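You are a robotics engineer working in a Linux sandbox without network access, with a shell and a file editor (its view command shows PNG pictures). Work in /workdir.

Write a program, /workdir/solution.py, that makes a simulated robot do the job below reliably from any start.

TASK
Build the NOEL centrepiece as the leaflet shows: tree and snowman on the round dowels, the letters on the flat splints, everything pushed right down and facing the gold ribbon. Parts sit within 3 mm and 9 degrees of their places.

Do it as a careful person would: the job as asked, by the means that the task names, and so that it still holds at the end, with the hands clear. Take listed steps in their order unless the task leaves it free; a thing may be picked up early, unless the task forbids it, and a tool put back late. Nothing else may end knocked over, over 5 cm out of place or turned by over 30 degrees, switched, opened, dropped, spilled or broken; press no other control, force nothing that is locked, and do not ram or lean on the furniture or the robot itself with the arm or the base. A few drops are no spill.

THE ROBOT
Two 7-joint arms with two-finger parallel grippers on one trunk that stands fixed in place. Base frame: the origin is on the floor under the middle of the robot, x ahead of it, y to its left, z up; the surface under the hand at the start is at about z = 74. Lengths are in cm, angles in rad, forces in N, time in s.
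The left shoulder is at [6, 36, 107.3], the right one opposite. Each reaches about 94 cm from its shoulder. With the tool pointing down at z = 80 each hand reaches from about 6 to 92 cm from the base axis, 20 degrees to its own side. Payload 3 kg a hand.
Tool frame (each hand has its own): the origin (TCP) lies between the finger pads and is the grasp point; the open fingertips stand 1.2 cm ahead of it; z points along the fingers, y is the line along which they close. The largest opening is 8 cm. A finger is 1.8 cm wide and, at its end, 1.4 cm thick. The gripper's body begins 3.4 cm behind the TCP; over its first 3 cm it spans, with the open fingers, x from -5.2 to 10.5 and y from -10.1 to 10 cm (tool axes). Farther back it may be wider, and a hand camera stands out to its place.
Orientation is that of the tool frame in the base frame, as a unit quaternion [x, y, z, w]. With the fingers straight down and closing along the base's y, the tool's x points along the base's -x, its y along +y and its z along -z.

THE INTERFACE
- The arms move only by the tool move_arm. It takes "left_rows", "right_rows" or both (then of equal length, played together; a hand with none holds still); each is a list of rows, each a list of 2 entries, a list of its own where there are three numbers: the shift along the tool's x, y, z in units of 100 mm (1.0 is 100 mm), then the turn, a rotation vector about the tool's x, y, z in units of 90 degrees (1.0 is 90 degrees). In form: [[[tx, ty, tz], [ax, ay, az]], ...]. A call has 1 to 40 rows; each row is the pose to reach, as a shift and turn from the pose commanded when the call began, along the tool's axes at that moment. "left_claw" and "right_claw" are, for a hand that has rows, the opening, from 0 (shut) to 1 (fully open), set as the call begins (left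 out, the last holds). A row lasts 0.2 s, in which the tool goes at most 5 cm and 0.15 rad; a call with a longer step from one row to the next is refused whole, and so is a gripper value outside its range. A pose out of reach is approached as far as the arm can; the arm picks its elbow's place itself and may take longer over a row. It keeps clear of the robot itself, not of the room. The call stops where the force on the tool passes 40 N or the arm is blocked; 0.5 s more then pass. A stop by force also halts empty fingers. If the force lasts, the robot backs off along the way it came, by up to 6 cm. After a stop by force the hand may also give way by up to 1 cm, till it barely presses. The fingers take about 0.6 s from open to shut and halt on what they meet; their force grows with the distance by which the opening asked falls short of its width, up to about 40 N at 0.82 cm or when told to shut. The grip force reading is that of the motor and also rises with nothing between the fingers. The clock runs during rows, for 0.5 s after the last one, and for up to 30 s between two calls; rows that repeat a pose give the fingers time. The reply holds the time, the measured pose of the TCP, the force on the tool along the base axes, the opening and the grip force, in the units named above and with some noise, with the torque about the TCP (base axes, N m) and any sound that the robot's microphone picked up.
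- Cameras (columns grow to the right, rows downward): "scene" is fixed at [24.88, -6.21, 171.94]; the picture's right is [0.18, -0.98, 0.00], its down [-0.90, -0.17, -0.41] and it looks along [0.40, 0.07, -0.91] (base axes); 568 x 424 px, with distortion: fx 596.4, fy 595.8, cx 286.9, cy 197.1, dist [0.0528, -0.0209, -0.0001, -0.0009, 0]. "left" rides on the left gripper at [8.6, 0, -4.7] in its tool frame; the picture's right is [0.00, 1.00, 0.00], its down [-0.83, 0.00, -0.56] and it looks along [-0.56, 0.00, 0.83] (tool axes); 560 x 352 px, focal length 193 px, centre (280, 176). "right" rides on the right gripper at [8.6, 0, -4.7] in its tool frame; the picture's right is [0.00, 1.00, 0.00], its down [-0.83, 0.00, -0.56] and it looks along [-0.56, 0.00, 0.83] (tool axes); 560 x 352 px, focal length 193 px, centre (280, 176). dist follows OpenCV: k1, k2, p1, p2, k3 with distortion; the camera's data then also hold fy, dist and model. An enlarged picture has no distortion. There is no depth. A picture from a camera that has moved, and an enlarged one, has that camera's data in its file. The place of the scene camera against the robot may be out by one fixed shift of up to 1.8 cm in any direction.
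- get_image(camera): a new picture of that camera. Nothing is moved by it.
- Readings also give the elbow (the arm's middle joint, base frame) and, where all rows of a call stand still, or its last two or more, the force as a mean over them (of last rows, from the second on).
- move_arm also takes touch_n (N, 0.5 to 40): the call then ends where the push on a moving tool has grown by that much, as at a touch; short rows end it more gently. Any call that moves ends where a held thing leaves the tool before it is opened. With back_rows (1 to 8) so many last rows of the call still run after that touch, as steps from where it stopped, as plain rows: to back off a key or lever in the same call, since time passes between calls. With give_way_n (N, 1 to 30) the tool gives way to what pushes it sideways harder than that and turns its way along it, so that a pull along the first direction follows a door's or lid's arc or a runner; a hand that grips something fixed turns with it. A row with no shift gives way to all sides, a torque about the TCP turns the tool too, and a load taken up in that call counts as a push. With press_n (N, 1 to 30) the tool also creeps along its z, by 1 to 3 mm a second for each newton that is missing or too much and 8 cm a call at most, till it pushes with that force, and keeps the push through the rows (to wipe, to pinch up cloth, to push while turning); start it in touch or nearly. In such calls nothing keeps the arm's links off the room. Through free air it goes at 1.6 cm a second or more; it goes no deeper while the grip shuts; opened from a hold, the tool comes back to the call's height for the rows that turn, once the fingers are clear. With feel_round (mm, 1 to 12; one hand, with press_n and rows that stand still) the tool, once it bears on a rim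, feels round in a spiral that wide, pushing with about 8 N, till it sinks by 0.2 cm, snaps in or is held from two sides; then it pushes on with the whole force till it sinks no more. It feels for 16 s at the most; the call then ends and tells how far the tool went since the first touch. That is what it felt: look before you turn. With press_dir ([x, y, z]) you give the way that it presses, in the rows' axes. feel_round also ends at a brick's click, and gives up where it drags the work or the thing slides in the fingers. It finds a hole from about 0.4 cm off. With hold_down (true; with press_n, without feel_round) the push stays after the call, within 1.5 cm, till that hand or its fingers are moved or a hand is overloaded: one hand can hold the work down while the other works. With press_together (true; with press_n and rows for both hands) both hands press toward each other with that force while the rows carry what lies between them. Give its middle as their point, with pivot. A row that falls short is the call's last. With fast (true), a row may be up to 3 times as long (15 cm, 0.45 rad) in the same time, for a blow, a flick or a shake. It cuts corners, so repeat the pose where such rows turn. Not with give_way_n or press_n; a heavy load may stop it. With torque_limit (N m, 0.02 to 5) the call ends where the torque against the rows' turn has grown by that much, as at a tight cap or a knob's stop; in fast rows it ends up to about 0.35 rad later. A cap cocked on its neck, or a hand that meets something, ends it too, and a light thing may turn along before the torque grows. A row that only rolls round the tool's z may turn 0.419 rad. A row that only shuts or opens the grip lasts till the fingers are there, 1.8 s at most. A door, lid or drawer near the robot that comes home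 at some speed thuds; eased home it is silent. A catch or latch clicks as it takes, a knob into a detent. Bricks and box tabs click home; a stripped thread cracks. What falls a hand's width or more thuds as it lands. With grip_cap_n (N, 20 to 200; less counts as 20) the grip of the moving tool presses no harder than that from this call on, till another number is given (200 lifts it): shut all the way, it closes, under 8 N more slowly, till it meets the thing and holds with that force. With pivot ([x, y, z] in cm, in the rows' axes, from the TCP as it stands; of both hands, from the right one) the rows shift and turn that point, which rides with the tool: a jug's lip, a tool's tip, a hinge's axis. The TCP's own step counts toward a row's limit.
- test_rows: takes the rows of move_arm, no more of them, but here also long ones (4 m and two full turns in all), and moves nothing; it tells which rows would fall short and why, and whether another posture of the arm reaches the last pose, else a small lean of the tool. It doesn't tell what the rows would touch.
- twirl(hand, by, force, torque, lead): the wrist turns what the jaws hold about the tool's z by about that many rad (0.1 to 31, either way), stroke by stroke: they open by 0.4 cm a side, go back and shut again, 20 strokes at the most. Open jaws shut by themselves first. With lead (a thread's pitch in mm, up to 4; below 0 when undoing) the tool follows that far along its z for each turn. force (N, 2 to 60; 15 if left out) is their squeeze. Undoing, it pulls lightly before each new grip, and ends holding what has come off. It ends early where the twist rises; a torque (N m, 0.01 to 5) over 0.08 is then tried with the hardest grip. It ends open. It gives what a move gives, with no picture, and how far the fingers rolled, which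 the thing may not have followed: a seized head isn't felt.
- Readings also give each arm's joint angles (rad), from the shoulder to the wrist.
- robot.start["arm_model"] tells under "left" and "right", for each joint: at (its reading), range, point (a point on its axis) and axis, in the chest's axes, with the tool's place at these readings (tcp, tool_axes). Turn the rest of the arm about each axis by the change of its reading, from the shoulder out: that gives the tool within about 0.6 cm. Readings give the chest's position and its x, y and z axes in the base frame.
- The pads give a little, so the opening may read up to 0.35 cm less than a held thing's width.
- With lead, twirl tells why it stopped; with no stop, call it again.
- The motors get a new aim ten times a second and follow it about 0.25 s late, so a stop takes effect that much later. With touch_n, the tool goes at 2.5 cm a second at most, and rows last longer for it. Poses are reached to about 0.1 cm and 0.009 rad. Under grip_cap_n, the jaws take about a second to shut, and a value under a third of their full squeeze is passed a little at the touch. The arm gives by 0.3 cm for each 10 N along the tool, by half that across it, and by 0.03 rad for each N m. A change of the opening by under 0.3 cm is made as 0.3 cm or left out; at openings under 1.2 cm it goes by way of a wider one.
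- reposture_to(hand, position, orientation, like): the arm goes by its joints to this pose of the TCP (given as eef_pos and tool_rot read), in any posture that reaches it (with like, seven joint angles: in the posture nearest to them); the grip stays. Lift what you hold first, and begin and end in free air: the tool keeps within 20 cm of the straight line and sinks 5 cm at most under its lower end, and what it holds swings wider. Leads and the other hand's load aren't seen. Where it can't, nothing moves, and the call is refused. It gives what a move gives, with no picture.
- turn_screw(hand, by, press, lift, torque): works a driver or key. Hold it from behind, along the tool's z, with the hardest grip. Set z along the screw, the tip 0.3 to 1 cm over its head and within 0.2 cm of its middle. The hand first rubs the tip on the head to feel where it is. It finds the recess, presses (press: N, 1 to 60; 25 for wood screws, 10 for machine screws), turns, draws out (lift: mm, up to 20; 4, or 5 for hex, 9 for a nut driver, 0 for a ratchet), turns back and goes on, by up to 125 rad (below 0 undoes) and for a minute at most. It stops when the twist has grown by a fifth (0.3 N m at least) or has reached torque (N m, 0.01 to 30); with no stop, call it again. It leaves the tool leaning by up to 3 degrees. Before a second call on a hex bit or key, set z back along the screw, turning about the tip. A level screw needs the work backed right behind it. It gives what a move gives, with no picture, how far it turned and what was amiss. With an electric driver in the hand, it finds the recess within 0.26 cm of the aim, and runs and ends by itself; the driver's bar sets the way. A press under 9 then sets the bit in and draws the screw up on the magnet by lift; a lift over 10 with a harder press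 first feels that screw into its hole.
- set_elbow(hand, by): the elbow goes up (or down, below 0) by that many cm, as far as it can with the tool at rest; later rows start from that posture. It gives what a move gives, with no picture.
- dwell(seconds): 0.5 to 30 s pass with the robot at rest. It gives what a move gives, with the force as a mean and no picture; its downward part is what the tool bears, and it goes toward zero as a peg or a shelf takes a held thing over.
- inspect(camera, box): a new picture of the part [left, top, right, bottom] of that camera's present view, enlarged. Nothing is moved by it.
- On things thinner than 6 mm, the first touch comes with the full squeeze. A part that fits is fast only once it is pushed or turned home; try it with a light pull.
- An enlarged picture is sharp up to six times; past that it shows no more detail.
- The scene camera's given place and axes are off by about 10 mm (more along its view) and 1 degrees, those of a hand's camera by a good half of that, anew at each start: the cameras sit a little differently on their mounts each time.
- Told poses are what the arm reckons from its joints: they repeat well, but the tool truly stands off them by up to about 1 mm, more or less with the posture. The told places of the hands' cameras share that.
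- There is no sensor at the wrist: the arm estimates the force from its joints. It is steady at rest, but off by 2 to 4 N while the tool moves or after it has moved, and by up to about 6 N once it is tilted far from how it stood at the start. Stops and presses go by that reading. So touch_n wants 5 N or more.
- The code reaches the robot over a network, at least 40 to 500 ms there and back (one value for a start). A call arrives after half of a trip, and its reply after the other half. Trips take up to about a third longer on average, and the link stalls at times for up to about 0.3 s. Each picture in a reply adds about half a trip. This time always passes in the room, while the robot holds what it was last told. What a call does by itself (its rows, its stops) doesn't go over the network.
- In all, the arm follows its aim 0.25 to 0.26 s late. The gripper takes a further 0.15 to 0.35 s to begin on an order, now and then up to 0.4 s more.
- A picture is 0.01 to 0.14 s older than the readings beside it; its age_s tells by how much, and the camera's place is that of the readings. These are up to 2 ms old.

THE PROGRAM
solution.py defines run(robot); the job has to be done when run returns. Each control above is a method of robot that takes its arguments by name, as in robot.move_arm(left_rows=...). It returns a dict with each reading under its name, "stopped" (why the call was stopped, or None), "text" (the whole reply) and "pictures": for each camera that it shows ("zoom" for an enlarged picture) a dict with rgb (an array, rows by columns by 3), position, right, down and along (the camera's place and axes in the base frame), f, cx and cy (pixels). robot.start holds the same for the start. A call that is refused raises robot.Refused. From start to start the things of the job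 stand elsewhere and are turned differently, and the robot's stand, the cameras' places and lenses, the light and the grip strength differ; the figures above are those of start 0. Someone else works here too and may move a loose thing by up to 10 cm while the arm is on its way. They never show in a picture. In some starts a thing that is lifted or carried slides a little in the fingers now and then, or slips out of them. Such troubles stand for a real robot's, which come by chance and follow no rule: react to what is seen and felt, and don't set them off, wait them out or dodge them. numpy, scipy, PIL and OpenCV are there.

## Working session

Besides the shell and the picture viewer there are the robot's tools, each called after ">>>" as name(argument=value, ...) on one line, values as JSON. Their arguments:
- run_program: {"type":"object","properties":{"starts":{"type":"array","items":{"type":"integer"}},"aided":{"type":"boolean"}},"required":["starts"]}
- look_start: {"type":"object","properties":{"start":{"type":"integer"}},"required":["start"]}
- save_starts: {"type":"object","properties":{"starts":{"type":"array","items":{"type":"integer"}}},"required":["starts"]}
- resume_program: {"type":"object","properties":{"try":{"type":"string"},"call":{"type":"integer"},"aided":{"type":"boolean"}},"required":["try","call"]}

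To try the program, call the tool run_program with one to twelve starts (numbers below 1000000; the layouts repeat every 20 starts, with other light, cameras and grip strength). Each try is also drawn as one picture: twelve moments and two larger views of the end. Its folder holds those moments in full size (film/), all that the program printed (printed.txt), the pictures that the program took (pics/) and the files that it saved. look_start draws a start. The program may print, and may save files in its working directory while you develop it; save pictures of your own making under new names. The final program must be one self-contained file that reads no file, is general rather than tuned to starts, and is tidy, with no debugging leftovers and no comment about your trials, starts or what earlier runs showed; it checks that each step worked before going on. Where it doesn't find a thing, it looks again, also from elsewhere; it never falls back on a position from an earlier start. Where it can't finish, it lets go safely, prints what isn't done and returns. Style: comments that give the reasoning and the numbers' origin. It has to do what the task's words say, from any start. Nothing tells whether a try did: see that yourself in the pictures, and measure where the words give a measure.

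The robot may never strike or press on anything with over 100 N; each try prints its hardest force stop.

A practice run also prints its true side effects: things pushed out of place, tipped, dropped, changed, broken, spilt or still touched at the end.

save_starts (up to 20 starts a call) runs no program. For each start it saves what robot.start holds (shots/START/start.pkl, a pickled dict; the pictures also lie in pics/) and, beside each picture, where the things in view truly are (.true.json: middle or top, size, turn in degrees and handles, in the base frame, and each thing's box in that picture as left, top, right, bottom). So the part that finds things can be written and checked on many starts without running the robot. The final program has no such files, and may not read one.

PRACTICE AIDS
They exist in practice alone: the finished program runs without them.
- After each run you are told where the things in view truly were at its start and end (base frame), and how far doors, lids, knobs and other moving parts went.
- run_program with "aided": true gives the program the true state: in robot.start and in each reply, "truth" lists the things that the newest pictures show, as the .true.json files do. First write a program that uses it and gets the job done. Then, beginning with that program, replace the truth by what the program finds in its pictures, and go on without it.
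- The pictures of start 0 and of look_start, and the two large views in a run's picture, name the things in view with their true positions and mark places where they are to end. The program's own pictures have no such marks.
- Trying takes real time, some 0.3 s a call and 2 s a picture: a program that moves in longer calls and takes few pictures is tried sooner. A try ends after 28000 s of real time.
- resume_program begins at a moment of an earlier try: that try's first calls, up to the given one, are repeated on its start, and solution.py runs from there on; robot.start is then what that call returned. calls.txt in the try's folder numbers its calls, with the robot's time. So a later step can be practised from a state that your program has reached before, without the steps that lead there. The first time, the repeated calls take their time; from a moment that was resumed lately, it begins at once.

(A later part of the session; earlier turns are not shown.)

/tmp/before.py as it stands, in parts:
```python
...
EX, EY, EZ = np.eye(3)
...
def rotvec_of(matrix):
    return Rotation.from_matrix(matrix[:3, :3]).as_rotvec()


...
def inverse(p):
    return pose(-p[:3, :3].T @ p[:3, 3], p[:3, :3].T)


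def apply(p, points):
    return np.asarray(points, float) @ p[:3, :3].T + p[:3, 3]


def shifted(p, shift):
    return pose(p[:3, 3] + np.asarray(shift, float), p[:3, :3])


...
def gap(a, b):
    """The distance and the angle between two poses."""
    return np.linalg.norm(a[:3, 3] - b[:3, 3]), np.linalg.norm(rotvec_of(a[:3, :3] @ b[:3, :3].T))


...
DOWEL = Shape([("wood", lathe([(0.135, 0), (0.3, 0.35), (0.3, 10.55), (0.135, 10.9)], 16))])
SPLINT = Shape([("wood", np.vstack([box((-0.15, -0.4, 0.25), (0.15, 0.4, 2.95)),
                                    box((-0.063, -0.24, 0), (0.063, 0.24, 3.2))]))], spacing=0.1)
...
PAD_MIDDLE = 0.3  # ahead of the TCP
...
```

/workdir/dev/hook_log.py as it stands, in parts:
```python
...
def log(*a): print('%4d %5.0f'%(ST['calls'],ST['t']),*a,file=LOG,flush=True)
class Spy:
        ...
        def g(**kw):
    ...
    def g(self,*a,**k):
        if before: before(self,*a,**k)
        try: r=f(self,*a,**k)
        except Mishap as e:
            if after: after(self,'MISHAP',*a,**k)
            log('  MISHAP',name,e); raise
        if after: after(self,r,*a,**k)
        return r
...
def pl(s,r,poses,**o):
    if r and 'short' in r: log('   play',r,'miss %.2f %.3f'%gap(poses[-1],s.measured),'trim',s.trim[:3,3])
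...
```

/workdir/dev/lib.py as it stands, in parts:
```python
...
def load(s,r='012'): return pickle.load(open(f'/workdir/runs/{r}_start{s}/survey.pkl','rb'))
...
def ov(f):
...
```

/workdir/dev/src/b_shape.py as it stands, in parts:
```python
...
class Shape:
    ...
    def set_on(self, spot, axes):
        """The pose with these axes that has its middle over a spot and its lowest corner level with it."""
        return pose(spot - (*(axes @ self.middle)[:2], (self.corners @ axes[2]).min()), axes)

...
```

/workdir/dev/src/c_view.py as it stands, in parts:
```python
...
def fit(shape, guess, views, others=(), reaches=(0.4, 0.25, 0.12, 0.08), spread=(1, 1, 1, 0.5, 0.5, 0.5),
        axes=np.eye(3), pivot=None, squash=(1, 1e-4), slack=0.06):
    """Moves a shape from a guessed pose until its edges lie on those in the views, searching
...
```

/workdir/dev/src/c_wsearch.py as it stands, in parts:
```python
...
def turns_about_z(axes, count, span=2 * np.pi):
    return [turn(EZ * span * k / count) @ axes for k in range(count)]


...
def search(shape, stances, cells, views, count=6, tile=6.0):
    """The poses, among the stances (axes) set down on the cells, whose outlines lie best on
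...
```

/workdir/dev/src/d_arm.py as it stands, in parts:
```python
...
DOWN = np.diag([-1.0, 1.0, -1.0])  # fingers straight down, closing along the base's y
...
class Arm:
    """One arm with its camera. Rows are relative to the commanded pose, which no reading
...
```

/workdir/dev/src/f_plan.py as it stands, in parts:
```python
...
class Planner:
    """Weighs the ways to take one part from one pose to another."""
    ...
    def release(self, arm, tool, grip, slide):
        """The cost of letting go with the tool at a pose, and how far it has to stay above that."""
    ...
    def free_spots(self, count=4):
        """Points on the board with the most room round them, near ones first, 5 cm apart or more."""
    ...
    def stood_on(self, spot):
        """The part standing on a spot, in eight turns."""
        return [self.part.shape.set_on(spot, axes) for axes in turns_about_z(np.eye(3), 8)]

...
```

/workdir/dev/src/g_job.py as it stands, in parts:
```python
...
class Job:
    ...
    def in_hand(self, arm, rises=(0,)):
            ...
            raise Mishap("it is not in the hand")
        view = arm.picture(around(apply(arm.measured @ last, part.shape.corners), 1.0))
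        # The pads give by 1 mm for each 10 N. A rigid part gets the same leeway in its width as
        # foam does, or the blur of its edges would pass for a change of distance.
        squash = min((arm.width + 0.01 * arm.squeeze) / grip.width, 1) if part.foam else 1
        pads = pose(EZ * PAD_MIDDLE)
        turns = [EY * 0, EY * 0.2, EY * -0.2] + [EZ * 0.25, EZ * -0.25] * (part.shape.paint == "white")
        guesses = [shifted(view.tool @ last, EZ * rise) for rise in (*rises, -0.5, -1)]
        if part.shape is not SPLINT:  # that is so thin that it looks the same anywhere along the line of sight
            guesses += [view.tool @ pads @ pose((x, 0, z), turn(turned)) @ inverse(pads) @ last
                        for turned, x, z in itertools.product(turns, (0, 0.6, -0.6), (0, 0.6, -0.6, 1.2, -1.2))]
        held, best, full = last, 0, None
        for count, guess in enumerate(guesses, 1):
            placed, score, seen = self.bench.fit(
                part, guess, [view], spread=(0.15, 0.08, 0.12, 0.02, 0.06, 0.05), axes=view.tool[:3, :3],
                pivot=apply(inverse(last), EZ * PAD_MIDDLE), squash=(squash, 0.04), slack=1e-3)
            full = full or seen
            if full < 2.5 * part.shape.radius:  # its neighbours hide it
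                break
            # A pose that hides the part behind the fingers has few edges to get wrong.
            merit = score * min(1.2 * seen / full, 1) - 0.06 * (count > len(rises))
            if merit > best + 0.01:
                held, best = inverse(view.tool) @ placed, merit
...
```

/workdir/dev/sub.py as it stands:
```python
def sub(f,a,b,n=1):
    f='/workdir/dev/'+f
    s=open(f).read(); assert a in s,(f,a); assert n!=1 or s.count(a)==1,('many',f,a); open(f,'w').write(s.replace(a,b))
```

View /tmp/m.png

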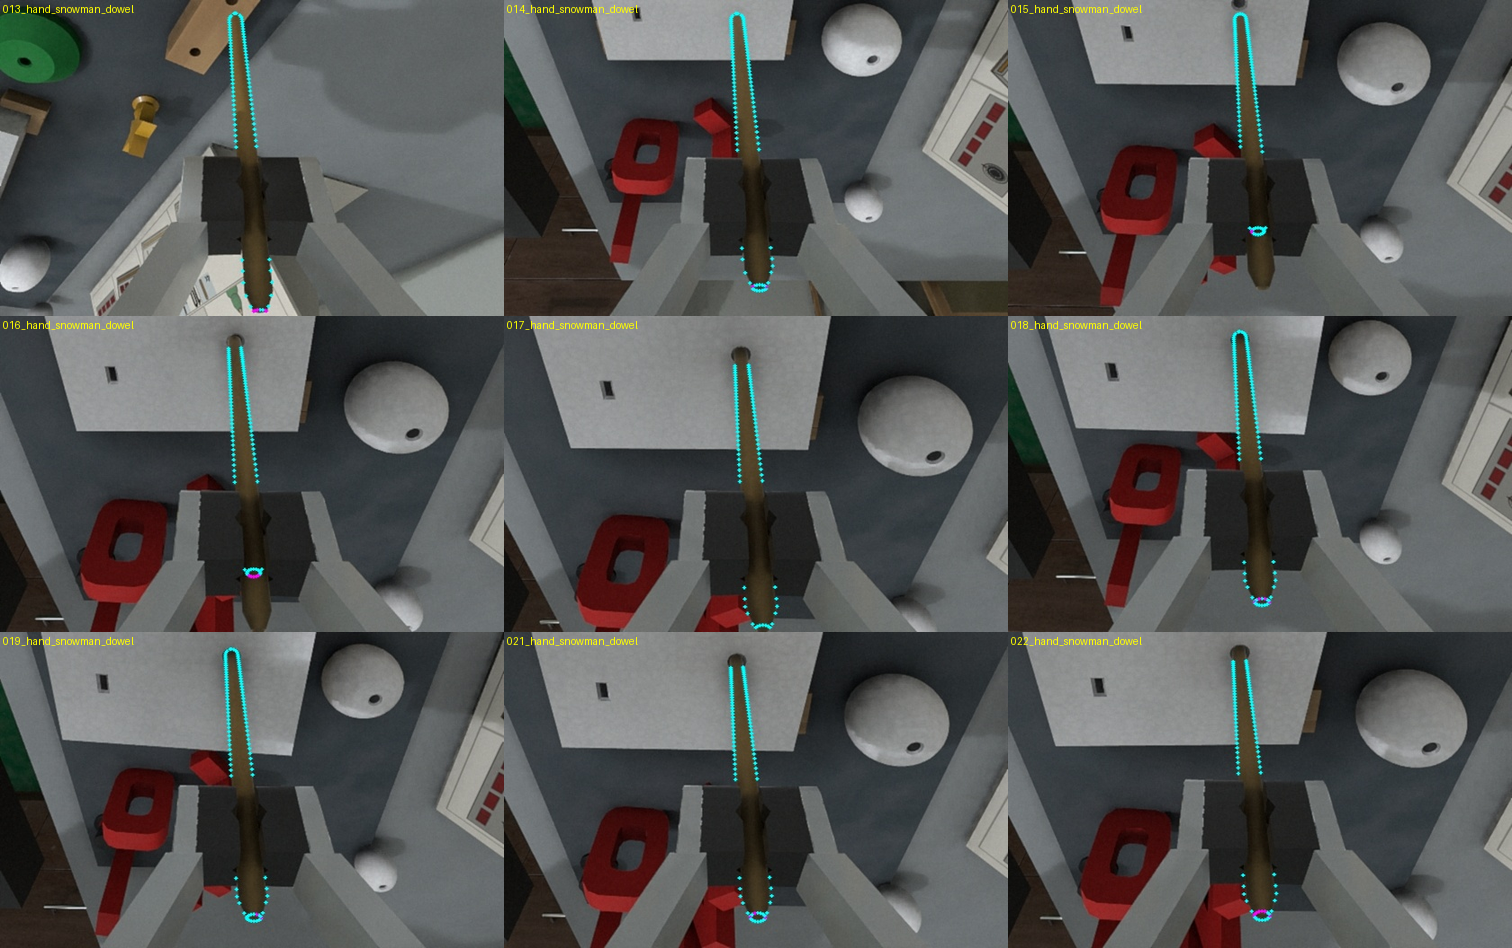

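```bash
cd /workdir/dev; cat > stat_dowel.py <<'E'
import glob,re,sys,numpy as np
rows=[]
for f in sorted(glob.glob('/workdir/runs/05[2-9]_start*/log.txt')+glob.glob('/workdir/runs/06*_start*/log.txt')):
    cur=None
    for l in open(f):
        if 'PICK' in l:
            cur=None
            if 'dowel' in l and '8.8]' in l: cur=dict(run=f.split('/')[-2],h=[],s=[]); rows.append(cur)
        if cur is None: continue
        m=re.search(r"hand w (\S+) N (\S+) rel \[(.*?)\] \[(.*?)\] \[(\d+)\] sc (\S+) seen (\d+) n (\d+)",l)
        if m: cur['h'].append((*map(float,m[3].split()),float(m[4].split()[1]),int(m[5]),float(m[6]),int(m[8])))
        m=re.search(r"sink (\S+) (\w+)",l)
        if m: cur['s'].append(m[2][0])
        if 'let go' in l or 'MISHAP' in l: cur=None
print(len(rows))
for r in rows:
    h=np.array(r['h'])
    if len(h) and (abs(h[:,0]).max()>0.2 or abs(h[:,2]).max()>0.3 or abs(h[:,3]).max()>3.5 or 'F' in r['s']):
        print(r['run'],''.join(r['s'])[:8],' | '.join('%d: %.2f %.2f %.1f n%d'%(x[4],x[0],x[2],x[3],x[6]) for x in h[:7]))
H=np.vstack([r['h'] for r in rows if r['h']]); print(np.percentile(H[:,5],(5,25,50)),(H[:,6]>3).mean())
E
python3 stat_dowel.py | cut -c1-220; cat lib.py | head -60
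```

```text
140
052_start82 TT 12: -0.03 0.03 0.0 n1 | 13: -0.02 0.04 -0.4 n1 | 14: -0.01 0.04 -0.5 n1 | 15: -0.02 0.04 -0.4 n1 | 16: 0.08 -0.06 -4.1 n3 | 17: 0.08 -0.06 -4.1 n1
052_start83 TT 12: 0.02 0.09 0.0 n1 | 13: 0.01 0.07 -0.2 n1 | 14: 0.04 0.06 -0.4 n1 | 15: 0.03 0.06 -0.4 n1 | 16: 0.09 -0.01 -3.6 n3 | 17: 0.09 -0.01 -3.6 n1
054_start89 TT 12: 0.02 0.02 0.0 n1 | 13: 0.03 0.02 -0.4 n1 | 14: 0.05 0.01 -0.6 n1 | 15: 0.04 0.01 -0.6 n1 | 16: 0.10 -0.08 -5.1 n3 | 17: 0.10 -0.08 -5.1 n1
054_start91 TT 3: 0.03 -0.02 0.0 n1 | 4: -0.01 -0.09 0.3 n1 | 5: -0.01 -0.09 0.2 n1 | 6: -0.01 -0.09 0.2 n1 | 7: 0.06 -0.17 -4.0 n3 | 8: 0.06 -0.17 -4.0 n1
054_start92 TT 3: -0.08 0.03 0.0 n1 | 4: -0.10 0.05 -0.2 n1 | 5: -0.08 0.04 -0.5 n1 | 6: -0.09 0.04 -0.4 n1 | 7: -0.13 0.01 -3.6 n3 | 8: -0.13 0.01 -3.6 n1
055_start92 TT 3: 0.07 -0.02 0.0 n1 | 4: 0.13 0.10 -0.0 n1 | 5: 0.17 0.09 -0.3 n1 | 6: 0.16 0.09 -0.2 n1 | 7: 0.11 0.06 -3.9 n3 | 8: 0.11 0.06 -3.9 n1
057_start101 TT 12: 0.04 0.07 0.0 n1 | 13: 0.04 0.08 0.2 n1 | 14: 0.08 0.06 -0.2 n1 | 15: 0.07 0.06 -0.1 n1 | 16: 0.14 -0.03 -4.1 n3 | 17: 0.14 -0.03 -4.1 n1
058_start109 TT 12: 0.02 0.04 0.0 n1 | 13: 0.03 0.05 0.8 n1 | 14: 0.06 0.04 0.6 n1 | 15: 0.04 0.04 0.6 n1 | 16: 0.11 -0.07 -4.5 n3 | 17: 0.11 -0.07 -4.5 n1
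058_start110 TT 12: -0.01 0.11 0.0 n1 | 13: -0.04 0.11 -0.6 n1 | 14: -0.00 0.09 -0.8 n1 | 15: -0.02 0.10 -0.7 n1 | 16: 0.05 0.01 -4.5 n3 | 17: 0.05 0.01 -4.5 n1
058_start112 TT 12: 0.03 0.02 0.0 n1 | 13: 0.02 0.04 0.4 n1 | 14: 0.18 0.72 -0.3 n2 | 15: 0.20 0.72 -0.4 n1 | 16: 0.13 0.71 -2.7 n3 | 17: 0.13 0.71 -2.7 n1
062_start126 TT 12: 0.02 0.07 0.0 n1 | 13: 0.02 0.09 0.2 n1 | 14: 0.04 0.08 -0.0 n1 | 15: 0.04 0.08 -0.1 n1 | 16: 0.08 0.01 -4.2 n3 | 17: 0.08 0.01 -4.2 n1
062_start128 TT 12: 0.07 0.02 0.0 n1 | 13: 0.04 0.03 -0.2 n1 | 14: 0.16 0.15 -0.8 n1 | 15: 0.15 0.15 -0.8 n1 | 16: 0.09 0.12 -4.5 n3 | 17: 0.09 0.12 -4.5 n1
064_start138 TT 12: -0.01 0.08 0.0 n1 | 13: -0.03 0.07 -0.5 n1 | 14: -0.00 0.06 -0.7 n1 | 15: -0.01 0.06 -0.6 n1 | 16: 0.05 -0.04 -4.7 n3 | 17: 0.05 -0.04 -4.7 n1
064_start139 TT 3: -0.03 0.02 0.0 n1 | 4: 0.00 0.02 1.8 n48 | 5: -0.00 0.04 1.7 n1 | 6: 0.00 0.53 -0.3 n2 | 7: -0.04 0.54 -2.3 n3 | 8: -0.04 0.54 -2.3 n1
064_start139 TFTFTFTF 12: -0.02 0.05 0.0 n1 | 13: -0.00 0.05 1.0 n1 | 14: 0.62 0.21 -2.7 n9 | 15: 0.49 1.20 -5.5 n12 | 16: 0.41 1.14 -6.6 n3 | 17: 0.50 0.20 -7.0 n3 | 18: 0.50 0.22 -5.5 n1
064_start139 TT 67: 0.05 1.17 -8.4 n48 | 68: 0.16 1.17 -5.6 n1 | 69: 0.29 1.19 -0.7 n1 | 70: 0.27 1.20 -0.5 n1 | 71: 0.32 1.20 0.9 n3 | 72: 0.32 1.20 0.6 n3
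064_start141 TT 3: 0.02 0.05 0.0 n1 | 4: -0.00 0.06 -0.5 n1 | 5: -0.00 0.06 -0.6 n1 | 6: -0.01 0.05 -0.5 n1 | 7: 0.06 -0.04 -5.3 n3 | 8: 0.06 -0.04 -5.3 n1
064_start143 TT 3: -0.01 0.03 0.0 n1 | 4: -0.03 0.02 -0.0 n1 | 5: 0.05 0.17 -0.4 n1 | 6: 0.04 0.17 -0.4 n1 | 7: 0.00 0.14 -3.9 n3 | 8: 0.00 0.14 -3.9 n1
[0.88 0.92 0.95] 0.016548463356973995
import sys,glob,pickle
G={}
for f in sorted(glob.glob('/workdir/dev/src/*.py')): exec(compile(open(f).read(),f,'exec'),globals())
np.set_printoptions(precision=3,suppress=True,linewidth=200)
class FakeArm:
    def __init__(s,mount,width=8,gains=None): s.mount=mount; s.width=width; s.load=None; s.gains=np.ones(3) if gains is None else gains
def mkview(d,mount,gains=None):
    cam=d['tool']@MOUNT
    return View(dict(position=cam[:3,3],right=cam[:3,0],down=cam[:3,1],along=cam[:3,2],f=d['f'],cx=d['middle'][0],cy=d['middle'][1],rgb=d['rgb']),FakeArm(mount,d['opening'],gains))
STARTS=(0,2,4,7,10,11,15,19)
def load(s,r='012'): return pickle.load(open(f'/workdir/runs/{r}_start{s}/survey.pkl','rb'))
KIT={p.name:p for p in kit()}
def view_of(d):
    rgb=cv2.imdecode(d['jpg'],1)
    v=View.__new__(View); v.tool,v.camera,v.f,v.middle,v.rgb,v.opening,v.gains=d['tool'],d['camera'],d['f'],d['middle'],rgb,d['opening'],d['gains']
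    v.height,v.width=rgb.shape[:2]; v.maps={}
    v.load=d['load'] and Load(KIT[d['load'][0]],None,d['load'][1])
    return v
def ov(f):
    d=pickle.load(open(f,'rb')); b=Bench(d['frame']); T={t.name:t for t in b.things}
    if 'others' in d:
        for n,p in d['others']: T[n].pose=p
        d['part']=T[d['thing']]
    else:
        for t,p in zip(b.things,d['poses']): t.pose=p
        for t,p in zip(b.parts,d['done']): t.done=p
    d['views']=[view_of(v) for v in d['views']]; d['bench']=b; d['T']=T
    return d
def draw(shape,placed,view,others=(),warp=np.eye(4),img=None):
    if img is None: img=np.ascontiguousarray(np.uint8(np.clip(view.rgb,0,255)))
    index,crease,points,pixels,normals=outline(shape,warp@placed,view,[*others,*in_the_way(view,shape)])
    if len(index)<2: return img
    off,sure=find_edges(view,pixels,normals,shape.paints[index],crease,0.08*np.median(view.scale(points)))
    for p,s in zip(pixels,sure):
        cv2.circle(img,tuple(int(round(x)) for x in p*16),24,(0,255,255) if s>0.5 else (255,0,255),-1,cv2.LINE_AA,4)
    return img
def sheet(ims,cols,out='/tmp/m.png',scale=1):
    H=max(i.shape[0] for i in ims); W=max(i.shape[1] for i in ims)
    ims=[np.pad(i,((0,H-i.shape[0]),(0,W-i.shape[1]),(0,0))) for i in ims]
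    ims+=[ims[0]*0]*(-len(ims)%cols)
    m=np.vstack([np.hstack(ims[k:k+cols]) for k in range(0,len(ims),cols)])
    cv2.imwrite(out,cv2.resize(m,None,fx=scale,fy=scale,interpolation=cv2.INTER_AREA)[...,::-1])
```

```bash
cd /workdir/dev; cat > t.py <<'E'
from lib import *
import glob
for run,ks,k0 in (('064_start139',(4,5,6,7),3),('064_start139',(13,14,15,16,17,18),12),('058_start112',(13,14,15,16),12)):
    d0=ov(glob.glob(f'/workdir/runs/{run}/ov/{k0:03d}_*.pkl')[0]); last=d0['views'][0].load.pose
    for k in ks:
        d=ov(glob.glob(f'/workdir/runs/{run}/ov/{k:03d}_*.pkl')[0]); v=d['views'][0]; b=d['bench']; part=d['part']; out=[]
        for lean in (0.06,0.02):
          out=[]
          for rise in (0.5,0,-0.5,-1,-1.5):
            X,sc,seen=b.fit(part,shifted(v.tool@last,EZ*rise),[v],spread=(0.15,0.08,0.12,0.02,lean,0.05),axes=v.tool[:3,:3],pivot=apply(inverse(last),EZ*PAD_MIDDLE),squash=(1,0.04),slack=1e-3)
            r=inverse(v.tool)@X@inverse(last); p=apply(r,EZ*.3)-EZ*.3
            out.append('x%.2f z%.2f l%.1f sc%.2f %.0f'%(p[0],p[2],np.degrees(rotvec_of(r))[1],sc,seen))
          print(run[-3:],k,lean,' | '.join(out))
E
python3 t.py
```

```text
139 4 0.06 x0.02 z-0.50 l1.6 sc0.85 16 | x0.03 z-0.00 l1.8 sc0.86 17 | x0.03 z0.53 l-0.2 sc0.93 17 | x-0.02 z0.93 l-1.2 sc0.89 17 | x0.02 z1.48 l1.1 sc0.87 18
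139 4 0.02 x0.09 z-0.47 l0.7 sc0.85 16 | x0.03 z0.00 l0.1 sc0.84 17 | x0.03 z0.53 l-0.1 sc0.92 17 | x-0.03 z0.93 l-0.3 sc0.87 17 | x0.03 z1.47 l0.3 sc0.86 18
139 5 0.06 x0.02 z-0.47 l1.7 sc0.86 16 | x0.03 z0.03 l1.5 sc0.88 16 | x0.03 z0.51 l-0.3 sc0.99 17 | x-0.03 z0.88 l-1.2 sc0.97 17 | x0.00 z1.46 l-3.6 sc0.98 18
139 5 0.02 x0.02 z-0.48 l0.2 sc0.89 15 | x0.09 z0.05 l0.8 sc0.87 17 | x0.02 z0.51 l-0.2 sc0.99 17 | x-0.08 z0.89 l-0.8 sc0.97 17 | x0.01 z1.48 l-0.3 sc0.86 18
139 6 0.06 x0.00 z-0.48 l0.5 sc0.87 16 | x0.03 z0.03 l1.5 sc0.86 16 | x0.03 z0.51 l-0.3 sc0.97 17 | x-0.01 z0.93 l-1.6 sc0.96 17 | x0.00 z1.46 l-3.6 sc0.98 18
139 6 0.02 x0.03 z-0.47 l0.3 sc0.87 16 | x0.09 z0.05 l0.7 sc0.85 17 | x0.02 z0.51 l-0.2 sc0.97 17 | x-0.07 z0.93 l-1.1 sc0.96 17 | x0.02 z1.49 l-0.4 sc0.86 18
139 7 0.06 x0.02 z-0.48 l0.2 sc0.89 15 | x0.03 z0.03 l2.1 sc0.82 16 | x-0.00 z0.51 l-2.3 sc0.98 16 | x-0.05 z0.92 l-1.9 sc0.96 15 | x-0.06 z1.44 l-1.8 sc0.95 15
139 7 0.02 x0.03 z-0.48 l0.1 sc0.89 15 | x0.03 z0.03 l0.1 sc0.84 17 | x-0.01 z0.53 l-0.4 sc0.96 16 | x-0.06 z0.94 l-0.3 sc0.92 15 | x-0.06 z1.45 l-0.3 sc0.92 15
139 13 0.06 x0.03 z-0.48 l2.8 sc0.92 16 | x0.01 z-0.00 l1.0 sc0.93 17 | x-0.05 z0.34 l0.1 sc0.90 17 | x0.01 z0.95 l0.7 sc0.83 18 | x0.02 z1.46 l0.9 sc0.81 18
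139 13 0.02 x0.15 z-0.43 l1.6 sc0.91 16 | x0.06 z-0.00 l0.6 sc0.93 17 | x-0.05 z0.33 l0.1 sc0.90 17 | x0.03 z0.95 l0.4 sc0.83 18 | x0.01 z1.45 l0.1 sc0.81 18
139 14 0.06 x0.08 z-0.48 l2.0 sc0.81 16 | x0.08 z0.02 l1.5 sc0.83 17 | x0.02 z0.39 l0.5 sc0.93 17 | x0.06 z1.02 l-2.1 sc0.93 18 | x-0.01 z1.42 l-3.2 sc0.94 18
139 14 0.02 x0.08 z-0.48 l0.3 sc0.83 16 | x0.13 z0.04 l0.7 sc0.83 17 | x0.04 z0.38 l0.3 sc0.93 17 | x-0.03 z0.97 l-1.2 sc0.91 17 | x-0.07 z1.45 l-1.5 sc0.87 18
139 15 0.06 x0.08 z-0.48 l0.8 sc0.81 16 | x0.07 z0.03 l1.4 sc0.81 17 | x-0.01 z0.40 l0.6 sc0.91 17 | x0.03 z1.04 l-2.0 sc0.91 18 | x-0.05 z1.46 l-3.1 sc0.93 18
139 15 0.02 x0.08 z-0.48 l0.1 sc0.83 16 | x0.12 z0.05 l0.6 sc0.81 17 | x0.01 z0.39 l0.4 sc0.91 17 | x-0.06 z1.05 l-1.4 sc0.91 17 | x-0.06 z1.49 l-0.5 sc0.83 18
139 16 0.06 x0.08 z-0.48 l0.2 sc0.91 15 | x0.04 z0.01 l-0.7 sc0.91 15 | x-0.04 z0.41 l1.1 sc0.89 16 | x-0.08 z0.94 l-1.9 sc0.91 16 | x-0.11 z1.47 l-2.1 sc0.92 16
139 16 0.02 x0.09 z-0.48 l0.1 sc0.91 15 | x0.01 z0.00 l-0.3 sc0.91 15 | x-0.01 z0.40 l0.5 sc0.89 17 | x-0.09 z0.96 l-0.3 sc0.89 17 | x-0.15 z1.44 l-0.2 sc0.90 16
139 17 0.06 x0.05 z-0.50 l-2.2 sc0.93 14 | x-0.00 z-0.00 l-2.0 sc0.93 14 | x-0.08 z0.40 l-1.5 sc0.95 14 | x-0.10 z0.95 l-1.6 sc0.93 13 | x-0.15 z1.43 l-1.3 sc0.92 13
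139 17 0.02 x0.03 z-0.50 l-0.3 sc0.91 14 | x-0.01 z-0.00 l-0.3 sc0.90 14 | x-0.09 z0.41 l-0.3 sc0.95 14 | x-0.10 z0.96 l-0.2 sc0.89 13 | x-0.16 z1.44 l-0.2 sc0.88 14
139 18 0.06 x0.07 z-0.48 l0.1 sc0.81 16 | x0.01 z0.01 l-1.3 sc0.80 17 | x-0.08 z0.39 l-2.2 sc0.89 17 | x-0.09 z0.98 l-1.9 sc0.79 17 | x-0.15 z1.46 l-2.0 sc0.74 18
139 18 0.02 x0.07 z-0.48 l0.0 sc0.81 16 | x-0.04 z-0.01 l-0.6 sc0.80 17 | x-0.15 z0.42 l-1.1 sc0.86 17 | x-0.12 z0.94 l-0.3 sc0.74 17 | x-0.15 z1.48 l-0.3 sc0.72 18
112 13 0.06 x0.01 z-0.48 l2.4 sc0.92 17 | x-0.00 z0.02 l0.4 sc0.94 18 | x-0.09 z0.37 l-0.4 sc0.92 17 | x-0.02 z0.98 l0.0 sc0.85 18 | x0.00 z1.52 l0.1 sc0.82 18
112 13 0.02 x0.12 z-0.43 l1.4 sc0.93 17 | x0.01 z0.02 l0.3 sc0.94 18 | x-0.11 z0.36 l-0.3 sc0.92 17 | x-0.03 z0.97 l0.1 sc0.85 18 | x0.01 z1.52 l0.0 sc0.82 18
112 14 0.06 x0.04 z-0.48 l2.1 sc0.78 17 | x0.06 z0.04 l2.9 sc0.82 18 | x0.15 z0.70 l-0.3 sc0.94 18 | x-0.07 z0.82 l0.7 sc0.94 18 | x0.02 z1.49 l-2.4 sc0.94 19
112 14 0.02 x0.10 z-0.46 l0.7 sc0.78 17 | x0.20 z0.09 l1.6 sc0.83 18 | x0.14 z0.70 l-0.2 sc0.94 18 | x-0.04 z0.81 l0.5 sc0.94 18 | x-0.06 z1.52 l-1.7 sc0.93 19
112 15 0.06 x0.05 z-0.47 l2.1 sc0.76 17 | x0.06 z0.04 l3.0 sc0.80 18 | x0.14 z0.70 l-0.2 sc0.93 18 | x-0.09 z0.82 l0.8 sc0.92 18 | x0.00 z1.50 l-2.4 sc0.94 19
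112 15 0.02 x0.06 z-0.47 l0.3 sc0.78 17 | x0.03 z0.02 l0.1 sc0.78 18 | x0.13 z0.70 l-0.1 sc0.93 18 | x-0.05 z0.81 l0.6 sc0.93 18 | x-0.10 z1.49 l-1.5 sc0.92 19
112 16 0.06 x0.04 z-0.47 l1.6 sc0.78 17 | x0.05 z0.04 l3.0 sc0.77 18 | x0.09 z0.66 l-3.7 sc0.96 16 | x-0.12 z0.81 l-0.5 sc0.94 16 | x-0.02 z1.49 l-2.2 sc0.95 16
112 16 0.02 x0.10 z-0.45 l0.7 sc0.79 17 | x0.06 z0.04 l0.4 sc0.80 17 | x0.08 z0.69 l-0.6 sc0.91 16 | x-0.12 z0.82 l-0.1 sc0.94 16 | x-0.03 z1.49 l-0.3 sc0.92 16
```

```bash
cd /workdir/dev; cat > e.py <<'E'
from sub import sub
sub('src/g_job.py','''        if part.shape is not SPLINT:  # that is so thin that it looks the same anywhere along the line of sight
''','''        # A stick is so thin that it looks the same anywhere along the line of sight, and at any lean towards it.
        leaning = 0.03 if part.shape is DOWEL else 0.06
        if part.stances:
''')
sub('src/g_job.py','spread=(0.15, 0.08, 0.12, 0.02, 0.06, 0.05)','spread=(0.15, 0.08, 0.12, 0.02, leaning, 0.05)')
E
python3 e.py; grep -c "sight \[0. 0. 0.\]" ../runs/0[56]*/log.txt | grep -v ":0"; ./lg.sh 064_start143 | grep -n "" | sed -n '/BUILD 2 /,/BUILD 3 /p' | cut -d: -f2- ; ./lg.sh 064_start143 | sed -n '/BUILD 8 /,/BUILD 9 /p'
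```

```text
../runs/064_start139/log.txt:8
204 == BUILD 2 the largest tier
205 PICK the largest tier left cost 1.38 w 5.6 open 7.0 at [0. 0. 1.2] from [65.8 24. 75.8] yaw -59 to [63.4 12.2 77.7] yaw -75 lean [0. -0.] rise 4.24
219 close 4.80 True 4.84 2.5
220 hand w 4.84 N 2.5 rel [0.01 0.03 0.01] [0.4 -0. 0.2] [21] sc 0.93 n 1 z 76.43
223 hand w 4.84 N 2.6 rel [0. 0.03 0.02] [0.4 0. 0.5] [22] sc 0.93 n 1 z 79.41
232 sight [0.3 -0.24 -0.03] [23] sc 0.95 d [0.08 -0.03 0.02] r [0.2 0.6 0.1] n1
234 STOP row 3 (left hand): the held thing left the tool [] [63.37, 12.18, 92.08] [-1.7, -0.3, -0.3]
237 MISHAP insert stopped in row 3 (left hand): the held thing left the tool; the commanded pose is now the measured one
237 MISHAP step stopped in row 3 (left hand): the held thing left the tool; the commanded pose is now the measured one
273 find: missing [] found [('the largest tier', [58.9, 12.5, 78.5], 179)] cpu 3
285 study the largest tier (array([58.9, 12.5, 78.5]), 'up', array([0., 0., -1.]), 'yaw 75') [25] sc 0.92 d [0.01 -0.01 0.05] r [-0. 0.5 0.6] n1
286 PICK the largest tier left cost 0.54 w 5.6 open 7.0 at [0. 0. 0.1] from [58.9 12.5 78.5] yaw -150 to [58.9 12.5 79.5] yaw -150 lean [7. -13.] rise 0.00
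299 close 4.80 True 4.87 4.3
300 hand w 4.87 N 4.3 rel [0.02 0.02 -0.03] [0. 0. 0.] [28] sc 0.93 n 1 z 79.69
305 STOP row 2 (left hand): the held thing left the tool [] [58.75, 12.48, 79.8] [-2.1, -0.2, 1.8]
310 close 4.92 True 4.9 1.9
311 hand w 4.9 N 1.9 rel [0.01 0.02 0.01] [-0.1 0. -0.1] [30] sc 0.92 n 1 z 79.73
314 hand w 4.9 N 2.5 rel [0.03 0.03 0.1 ] [0.1 0.6 0.1] [31] sc 0.93 n 1 z 82.71
317 hand w 4.9 N 2.2 rel [0.03 0.03 0.12] [0.1 0.8 0.1] [32] sc 0.91 n 1 z 106.01
321 hand w 4.87 N 1.6 rel [0.07 0.03 0.1 ] [0.2 1.2 0.1] [33] sc 0.89 n 1 z 104.86
322 PRESENT the largest tier right cost 1.24 w 5.6 open 6.8 at [0. 0. 1.2] from [58.8 12.5 78.5] yaw -150 to [63.4 12.2 77.7] yaw -150 lean [12. -21.] rise 4.01 giver z [0. -0.98 -
330 close 4.62 True 4.69 3.8
333 withdraw left [(6.18, 0.1, array([-3.9, 4.4, 0.9])), (4.7, 3.4, array([-1. , 3.4, 1.3]))]
340 untwist right [-0.41 -0.19 0.59 2.29 0.13 1.02 0.11]
341 hand w 4.7 N 3.5 rel [-0.2 0.03 -0.22] [0.9 0.8 0.6] [34] sc 0.89 n 1 z 105.99
341 PUT AWAY
341 MISHAP put_away there is no place to put it
341 MISHAP step there is no place to put it
344 PUT AWAY
344 MISHAP put_away there is no place to put it
346 untwist right [-0.41 -0.19 0.59 2.28 0.12 1.02 0.11]
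346 PUT AWAY
346 MISHAP put_away there is no place to put it
347 STOP ['heard: thud'] [54.09, -26.0, 105.98] [-1.8, 0.4, -0.5]
375 find: missing [] found [('the largest tier', [58.9, -27.8, 77.3], 108)] cpu 12
389 study the largest tier (array([58.9, -27.8, 77.5]), 'up', array([0.71, -0.64, -0.29]), 'yaw -42') [36] sc 0.80 d [0. 0.04 0.11] r [-0.8 -0.7 0. ] n1
390 PICK the largest tier right cost 0.99 w 5.6 open 7.0 at [0. 0. 0.1] from [58.9 -27.8 77.5] yaw 130 to [58.2 -27.2 77.7] yaw 130 lean [-11. -29.] rise 0.00
403 close 4.80 True 4.87 2.3
404 hand w 4.87 N 2.3 rel [0.05 0.02 -0.08] [0. -0.7 0.5] [39] sc 0.79 n 1 z 77.85
407 hand w 4.87 N 2.6 rel [0.06 0.02 -0.05] [0. -1.5 0.1] [40] sc 0.90 n 1 z 84.87
410 untwist right [-0.41 -0.19 0.59 2.28 0.12 1.02 0.11]
411 hand w 4.87 N 2.3 rel [0.05 0.02 -0.04] [0.1 -1.5 0.1] [41] sc 0.88 n 1 z 105.98
415 hand w 4.87 N 3.0 rel [0.06 0.03 -0.05] [0. -1.6 0.1] [42] sc 0.93 n 1 z 104.98
416 PRESENT the largest tier left cost 0.93 w 5.6 open 6.8 at [0. 0. 1.2] from [58.7 -27.8 77.4] yaw -45 to [63.4 12.2 77.7] yaw -45 lean [-8. -8.] rise 4.13 giver z [-0. 0.98 -0.2
424 close 4.62 True 4.66 2.4
425 STOP row 2 (left hand): the held thing left the tool [] [54.07, 0.01, 105.04] [-1.2, 2.4, -2.6]
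427 withdraw right [(4.62, 1.6, array([-2. , 4.2, 2.8])), (6.17, 0.0, array([-1.1, 2.3, -2.7]))]
434 untwist left [-0.4 -0.19 0.58 2.28 0.12 1.02 0.11]
435 hand w 4.65 N 2.2 rel [0.17 0.01 -0.09] [-0.4 -0.2 0.1] [43] sc 0.91 n 1 z 105.83
435 PUT AWAY
441 hand w 4.64 N 2.7 rel [0.16 0.01 -0.08] [-0.4 -0.2 0. ] [44] sc 0.94 n 1 z 78.46
443 let go w 4.65 2.2
485 find: missing [] found [('the largest tier', [73.7, 2.0, 75.8], 0)] cpu 2
485 study the largest tier (array([73.7, 2. , 75.8]), 'up', array([0., 0., 1.]), 'yaw 2')
486 PICK the largest tier left cost 2.31 w 5.6 open 7.0 at [0. 0. 1.2] from [73.7 2. 75.8] yaw -28 to [63.4 12.2 77.7] yaw -75 lean [0. -0.] rise 4.26
499 close 4.80 True 4.87 2.5
500 hand w 4.87 N 2.5 rel [-0. 0.04 -0.11] [0.9 -0.4 -0.6] [48] sc 0.91 n 1 z 76.36
503 hand w 4.87 N 2.5 rel [-0. 0.04 -0.11] [1. -0.4 -0.8] [49] sc 0.90 n 1 z 79.33
512 sight [0.4 -0.25 -0.06] [50] sc 0.96 d [0.05 -0.03 -0.03] r [-0.2 0.5 0.1] n1
515 hand w 4.87 N 2.6 rel [-0.01 0.04 -0.1 ] [1. -0.4 -0.7] [51] sc 0.90 n 1 z 91.95
517 hand w 4.87 N 2.8 rel [-0.01 0.04 -0.11] [1. -0.5 -0.6] [52] sc 0.89 n 1 z 89.03
521 hand w 4.87 N 2.5 rel [-0.01 0.06 -0.1 ] [1.4 -0.4 -0.6] [53] sc 0.86 n 3 z 87.37
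521 sink 0.55 True foot [-0.03 -0.01 0.13]
525 let go w 5.3 0.8
540 examine the largest tier (array([0.1 , 0.04, 0. ]), 'yaw -42.4 tilt 0.0') [54] sc 0.91 seen 65
540 == BUILD 3 the large tier
841 == BUILD 8 the head
853 study the head (array([55.9, -22.5, 76.7]), 'up', array([0., 0., 1.]), 'yaw -121') [101] sc 0.84 d [-0.01 0.02 0.23] r [-0.4 -0. 2.7] n1
859 untwist right [-0.12 -0.64 -0.28 2.26 -0.17 1.49 -0.34]
860 PICK the head left cost 10.34 w 3.9 open 5.3 at [0.5 -0.5 2.2] from [55.9 -22.5 76.7] yaw -166 to [52.6 -25.4 74.9] yaw 180 lean [-0. -58.] rise 0.00
864 MISHAP pick the fingers have no room
864 MISHAP pick the fingers have no room
864 MISHAP step the fingers have no room
882 study the head (array([55.9, -22.5, 76.7]), 'up', array([0., 0., 1.]), 'yaw -121') [103] sc 0.85 d [-0.08 -0.02 0.03] r [1.4 2.1 -0.1] n1
885 untwist right [-0.12 -0.64 -0.28 2.27 -0.17 1.5 -0.34]
886 PICK the N right cost 0.99 w 2.0 open 3.4 at [0. 0. 5.6] from [64.8 -24.4 77.9] yaw 90 to [67.6 -20.7 74.9] yaw 135 lean [0. -0.] rise 0.00
902 close 1.85 True 1.99 9.0
903 hand w 1.99 N 9.0 rel [-0.12 0.01 0.01] [0.2 0. 0.2] [106] sc 0.97 n 1 z 80.84
906 hand w 1.99 N 8.7 rel [-0.14 0.02 0.03] [0.1 0. 0.2] [107] sc 0.97 n 1 z 88.34
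911 hand w 1.99 N 8.7 rel [-0.12 0.02 0.02] [0.2 0.1 0.3] [108] sc 0.97 n 1 z 82.32
913 let go w 1.95 6.8
931 study the head (array([55.9, -22.5, 76.7]), 'up', array([0., 0., 1.]), 'yaw -121') [109] sc 0.84 d [-0. 0. 0.] r [-0.5 0.1 0. ] n1
932 PICK the head right cost 1.94 w 3.9 open 5.3 at [-0. -0. 1.8] from [55.9 -22.5 76.7] yaw 59 to [63.4 -2.2 82.2] yaw -180 lean [0. -0.] rise 0.00
945 close 2.90 True 3.0 4.1
946 hand w 3.0 N 4.1 rel [-0.01 0.02 0.05] [-0. 2.7 -0.1] [112] sc 0.91 n 1 z 77.06
949 hand w 2.99 N 3.9 rel [0.01 0.02 0.21] [-0.1 1.4 -0.1] [113] sc 0.95 n 1 z 80.02
958 sight [-0.04 -0.07 0.09] [114] sc 0.96 d [-0.07 0.01 0.07] r [-0. -0.5 -0.4] n1
961 hand w 2.94 N 1.6 rel [0.01 0.03 0.58] [0.1 -0.1 0.1] [115] sc 0.92 n 2 z 92.47
963 hand w 2.94 N 1.8 rel [0.02 0.03 0.58] [0.1 -0.1 0.5] [116] sc 0.91 n 1 z 90.38
967 hand w 2.96 N 2.5 rel [0.01 0.03 0.47] [0.1 0.2 -0. ] [117] sc 0.92 n 3 z 88.68
967 sink 0.55 True foot [0.04 0.04 0.16]
971 let go w 3.61 2.2
998 examine the head (array([0. , -0.01, 0.11]), 'yaw 0.5 tilt 0.6') [118] sc 0.88 seen 67
998 == BUILD 9 the hat
```

```bash
cd /workdir/dev; grep -n "state_" hook_log.py; cat > t.py <<'E'
from lib import *
d=ov('/workdir/runs/064_start143/ov/034_hand_largest_tier.pkl'); b=d['bench']; part=d['part']; v=d['views'][0]
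held=inverse(v.tool)@d['X']; part.last_place=np.array([58.8,12.5,78.5])
class R: start={'right_tool_rot':[0,1,0,0],'right_eef_pos':[54,-26,106],'right_joint angles':[0]*7,'right_contact_force':[0,0,0],'right_gripper_width':4.7,'right_grasp_force':3}
arm=Arm(R,'right',[]); pl=Planner(b,[arm],part); grip=min(part.grips,key=lambda g:sum(gap(g.tool,inverse(held))))
print(held, b.frame[:3,3])
for spot in pl.free_spots(14):
    a=[pl.release(arm,g@inverse(held),grip,0) for g in pl.stood_on(spot)]
    c=[pl.release(arm,part.shape.set_on(spot,ax)@inverse(held),grip,1.5) for ax in turns_about_z(DOWN@held[:3,:3],8)]
    print(spot,np.round(min(a),2),np.round(min(c),2))
E
python3 t.py; sed -n '/^ 341/,/^ 347/p' ../runs/064_start143/log.txt | cut -c1-200
```

```text
94:    pickle.dump(dict(frame=s.bench.frame,poses=[t.pose for t in s.bench.things],done=[p.done for p in s.bench.parts],arms=[(a.mount,a.gains,a.trim,a.aim) for a in s.arms],call=ST['calls']),open('state_%02d.pkl'%s.bench.parts.index(part),'wb'))
[[-0.891  0.228  0.393 -0.669]
 [ 0.255  0.967  0.019  0.013]
 [-0.376  0.117 -0.919  1.184]
 [ 0.     0.     0.     1.   ]] [60.889  4.979 77.656]
[65.885 25.98  74.856] [ inf 0.38] [inf  0.]
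[73.888 10.981 74.856] [ inf 0.38] [inf  0.]
[73.889  5.981 74.856] [ inf 0.38] [inf  0.]
[64.883 30.979 74.856] [ inf 0.38] [inf  0.]
[62.882 35.979 74.856] [ inf 0.38] [inf  0.]
[73.89   0.981 74.856] [ inf 0.38] [1.58 0.  ]
[ 71.894 -17.019  74.856] [ inf 0.38] [0.63 0.62]
[67.882 38.98  74.856] [ inf 0.37] [inf  0.]
[61.885 21.979 74.856] [ inf 0.38] [inf  0.]
[72.887 15.981 74.856] [ inf 0.74] [inf  0.]
[52.885 22.977 74.856] [ inf 0.37] [1.38 0.46]
[ 67.893 -14.02   74.856] [ inf 0.38] [0.58 0.6 ]
[59.883 30.978 74.856] [ inf 0.38] [inf  0.]
[ 74.895 -22.018  74.856] [ inf 0.38] [0.82 0.62]
 341   401    hand w 4.7 N 3.5 rel [-0.2   0.03 -0.22] [0.9 0.8 0.6] [34] sc 0.89 seen 29 n 1 z 105.99 F [-1.4 -0.4 -0.6]
 341   401 PUT AWAY
 341   401   MISHAP put_away there is no place to put it
 341   401   MISHAP step there is no place to put it
 344   405 PUT AWAY
 344   405   MISHAP put_away there is no place to put it
 346   407    untwist right [-0.41 -0.19  0.59  2.28  0.12  1.02  0.11]
 346   407 PUT AWAY
 346   407   MISHAP put_away there is no place to put it
 347   409    STOP  ['heard: thud'] [54.09, -26.0, 105.98] [-1.8, 0.4, -0.5]
```

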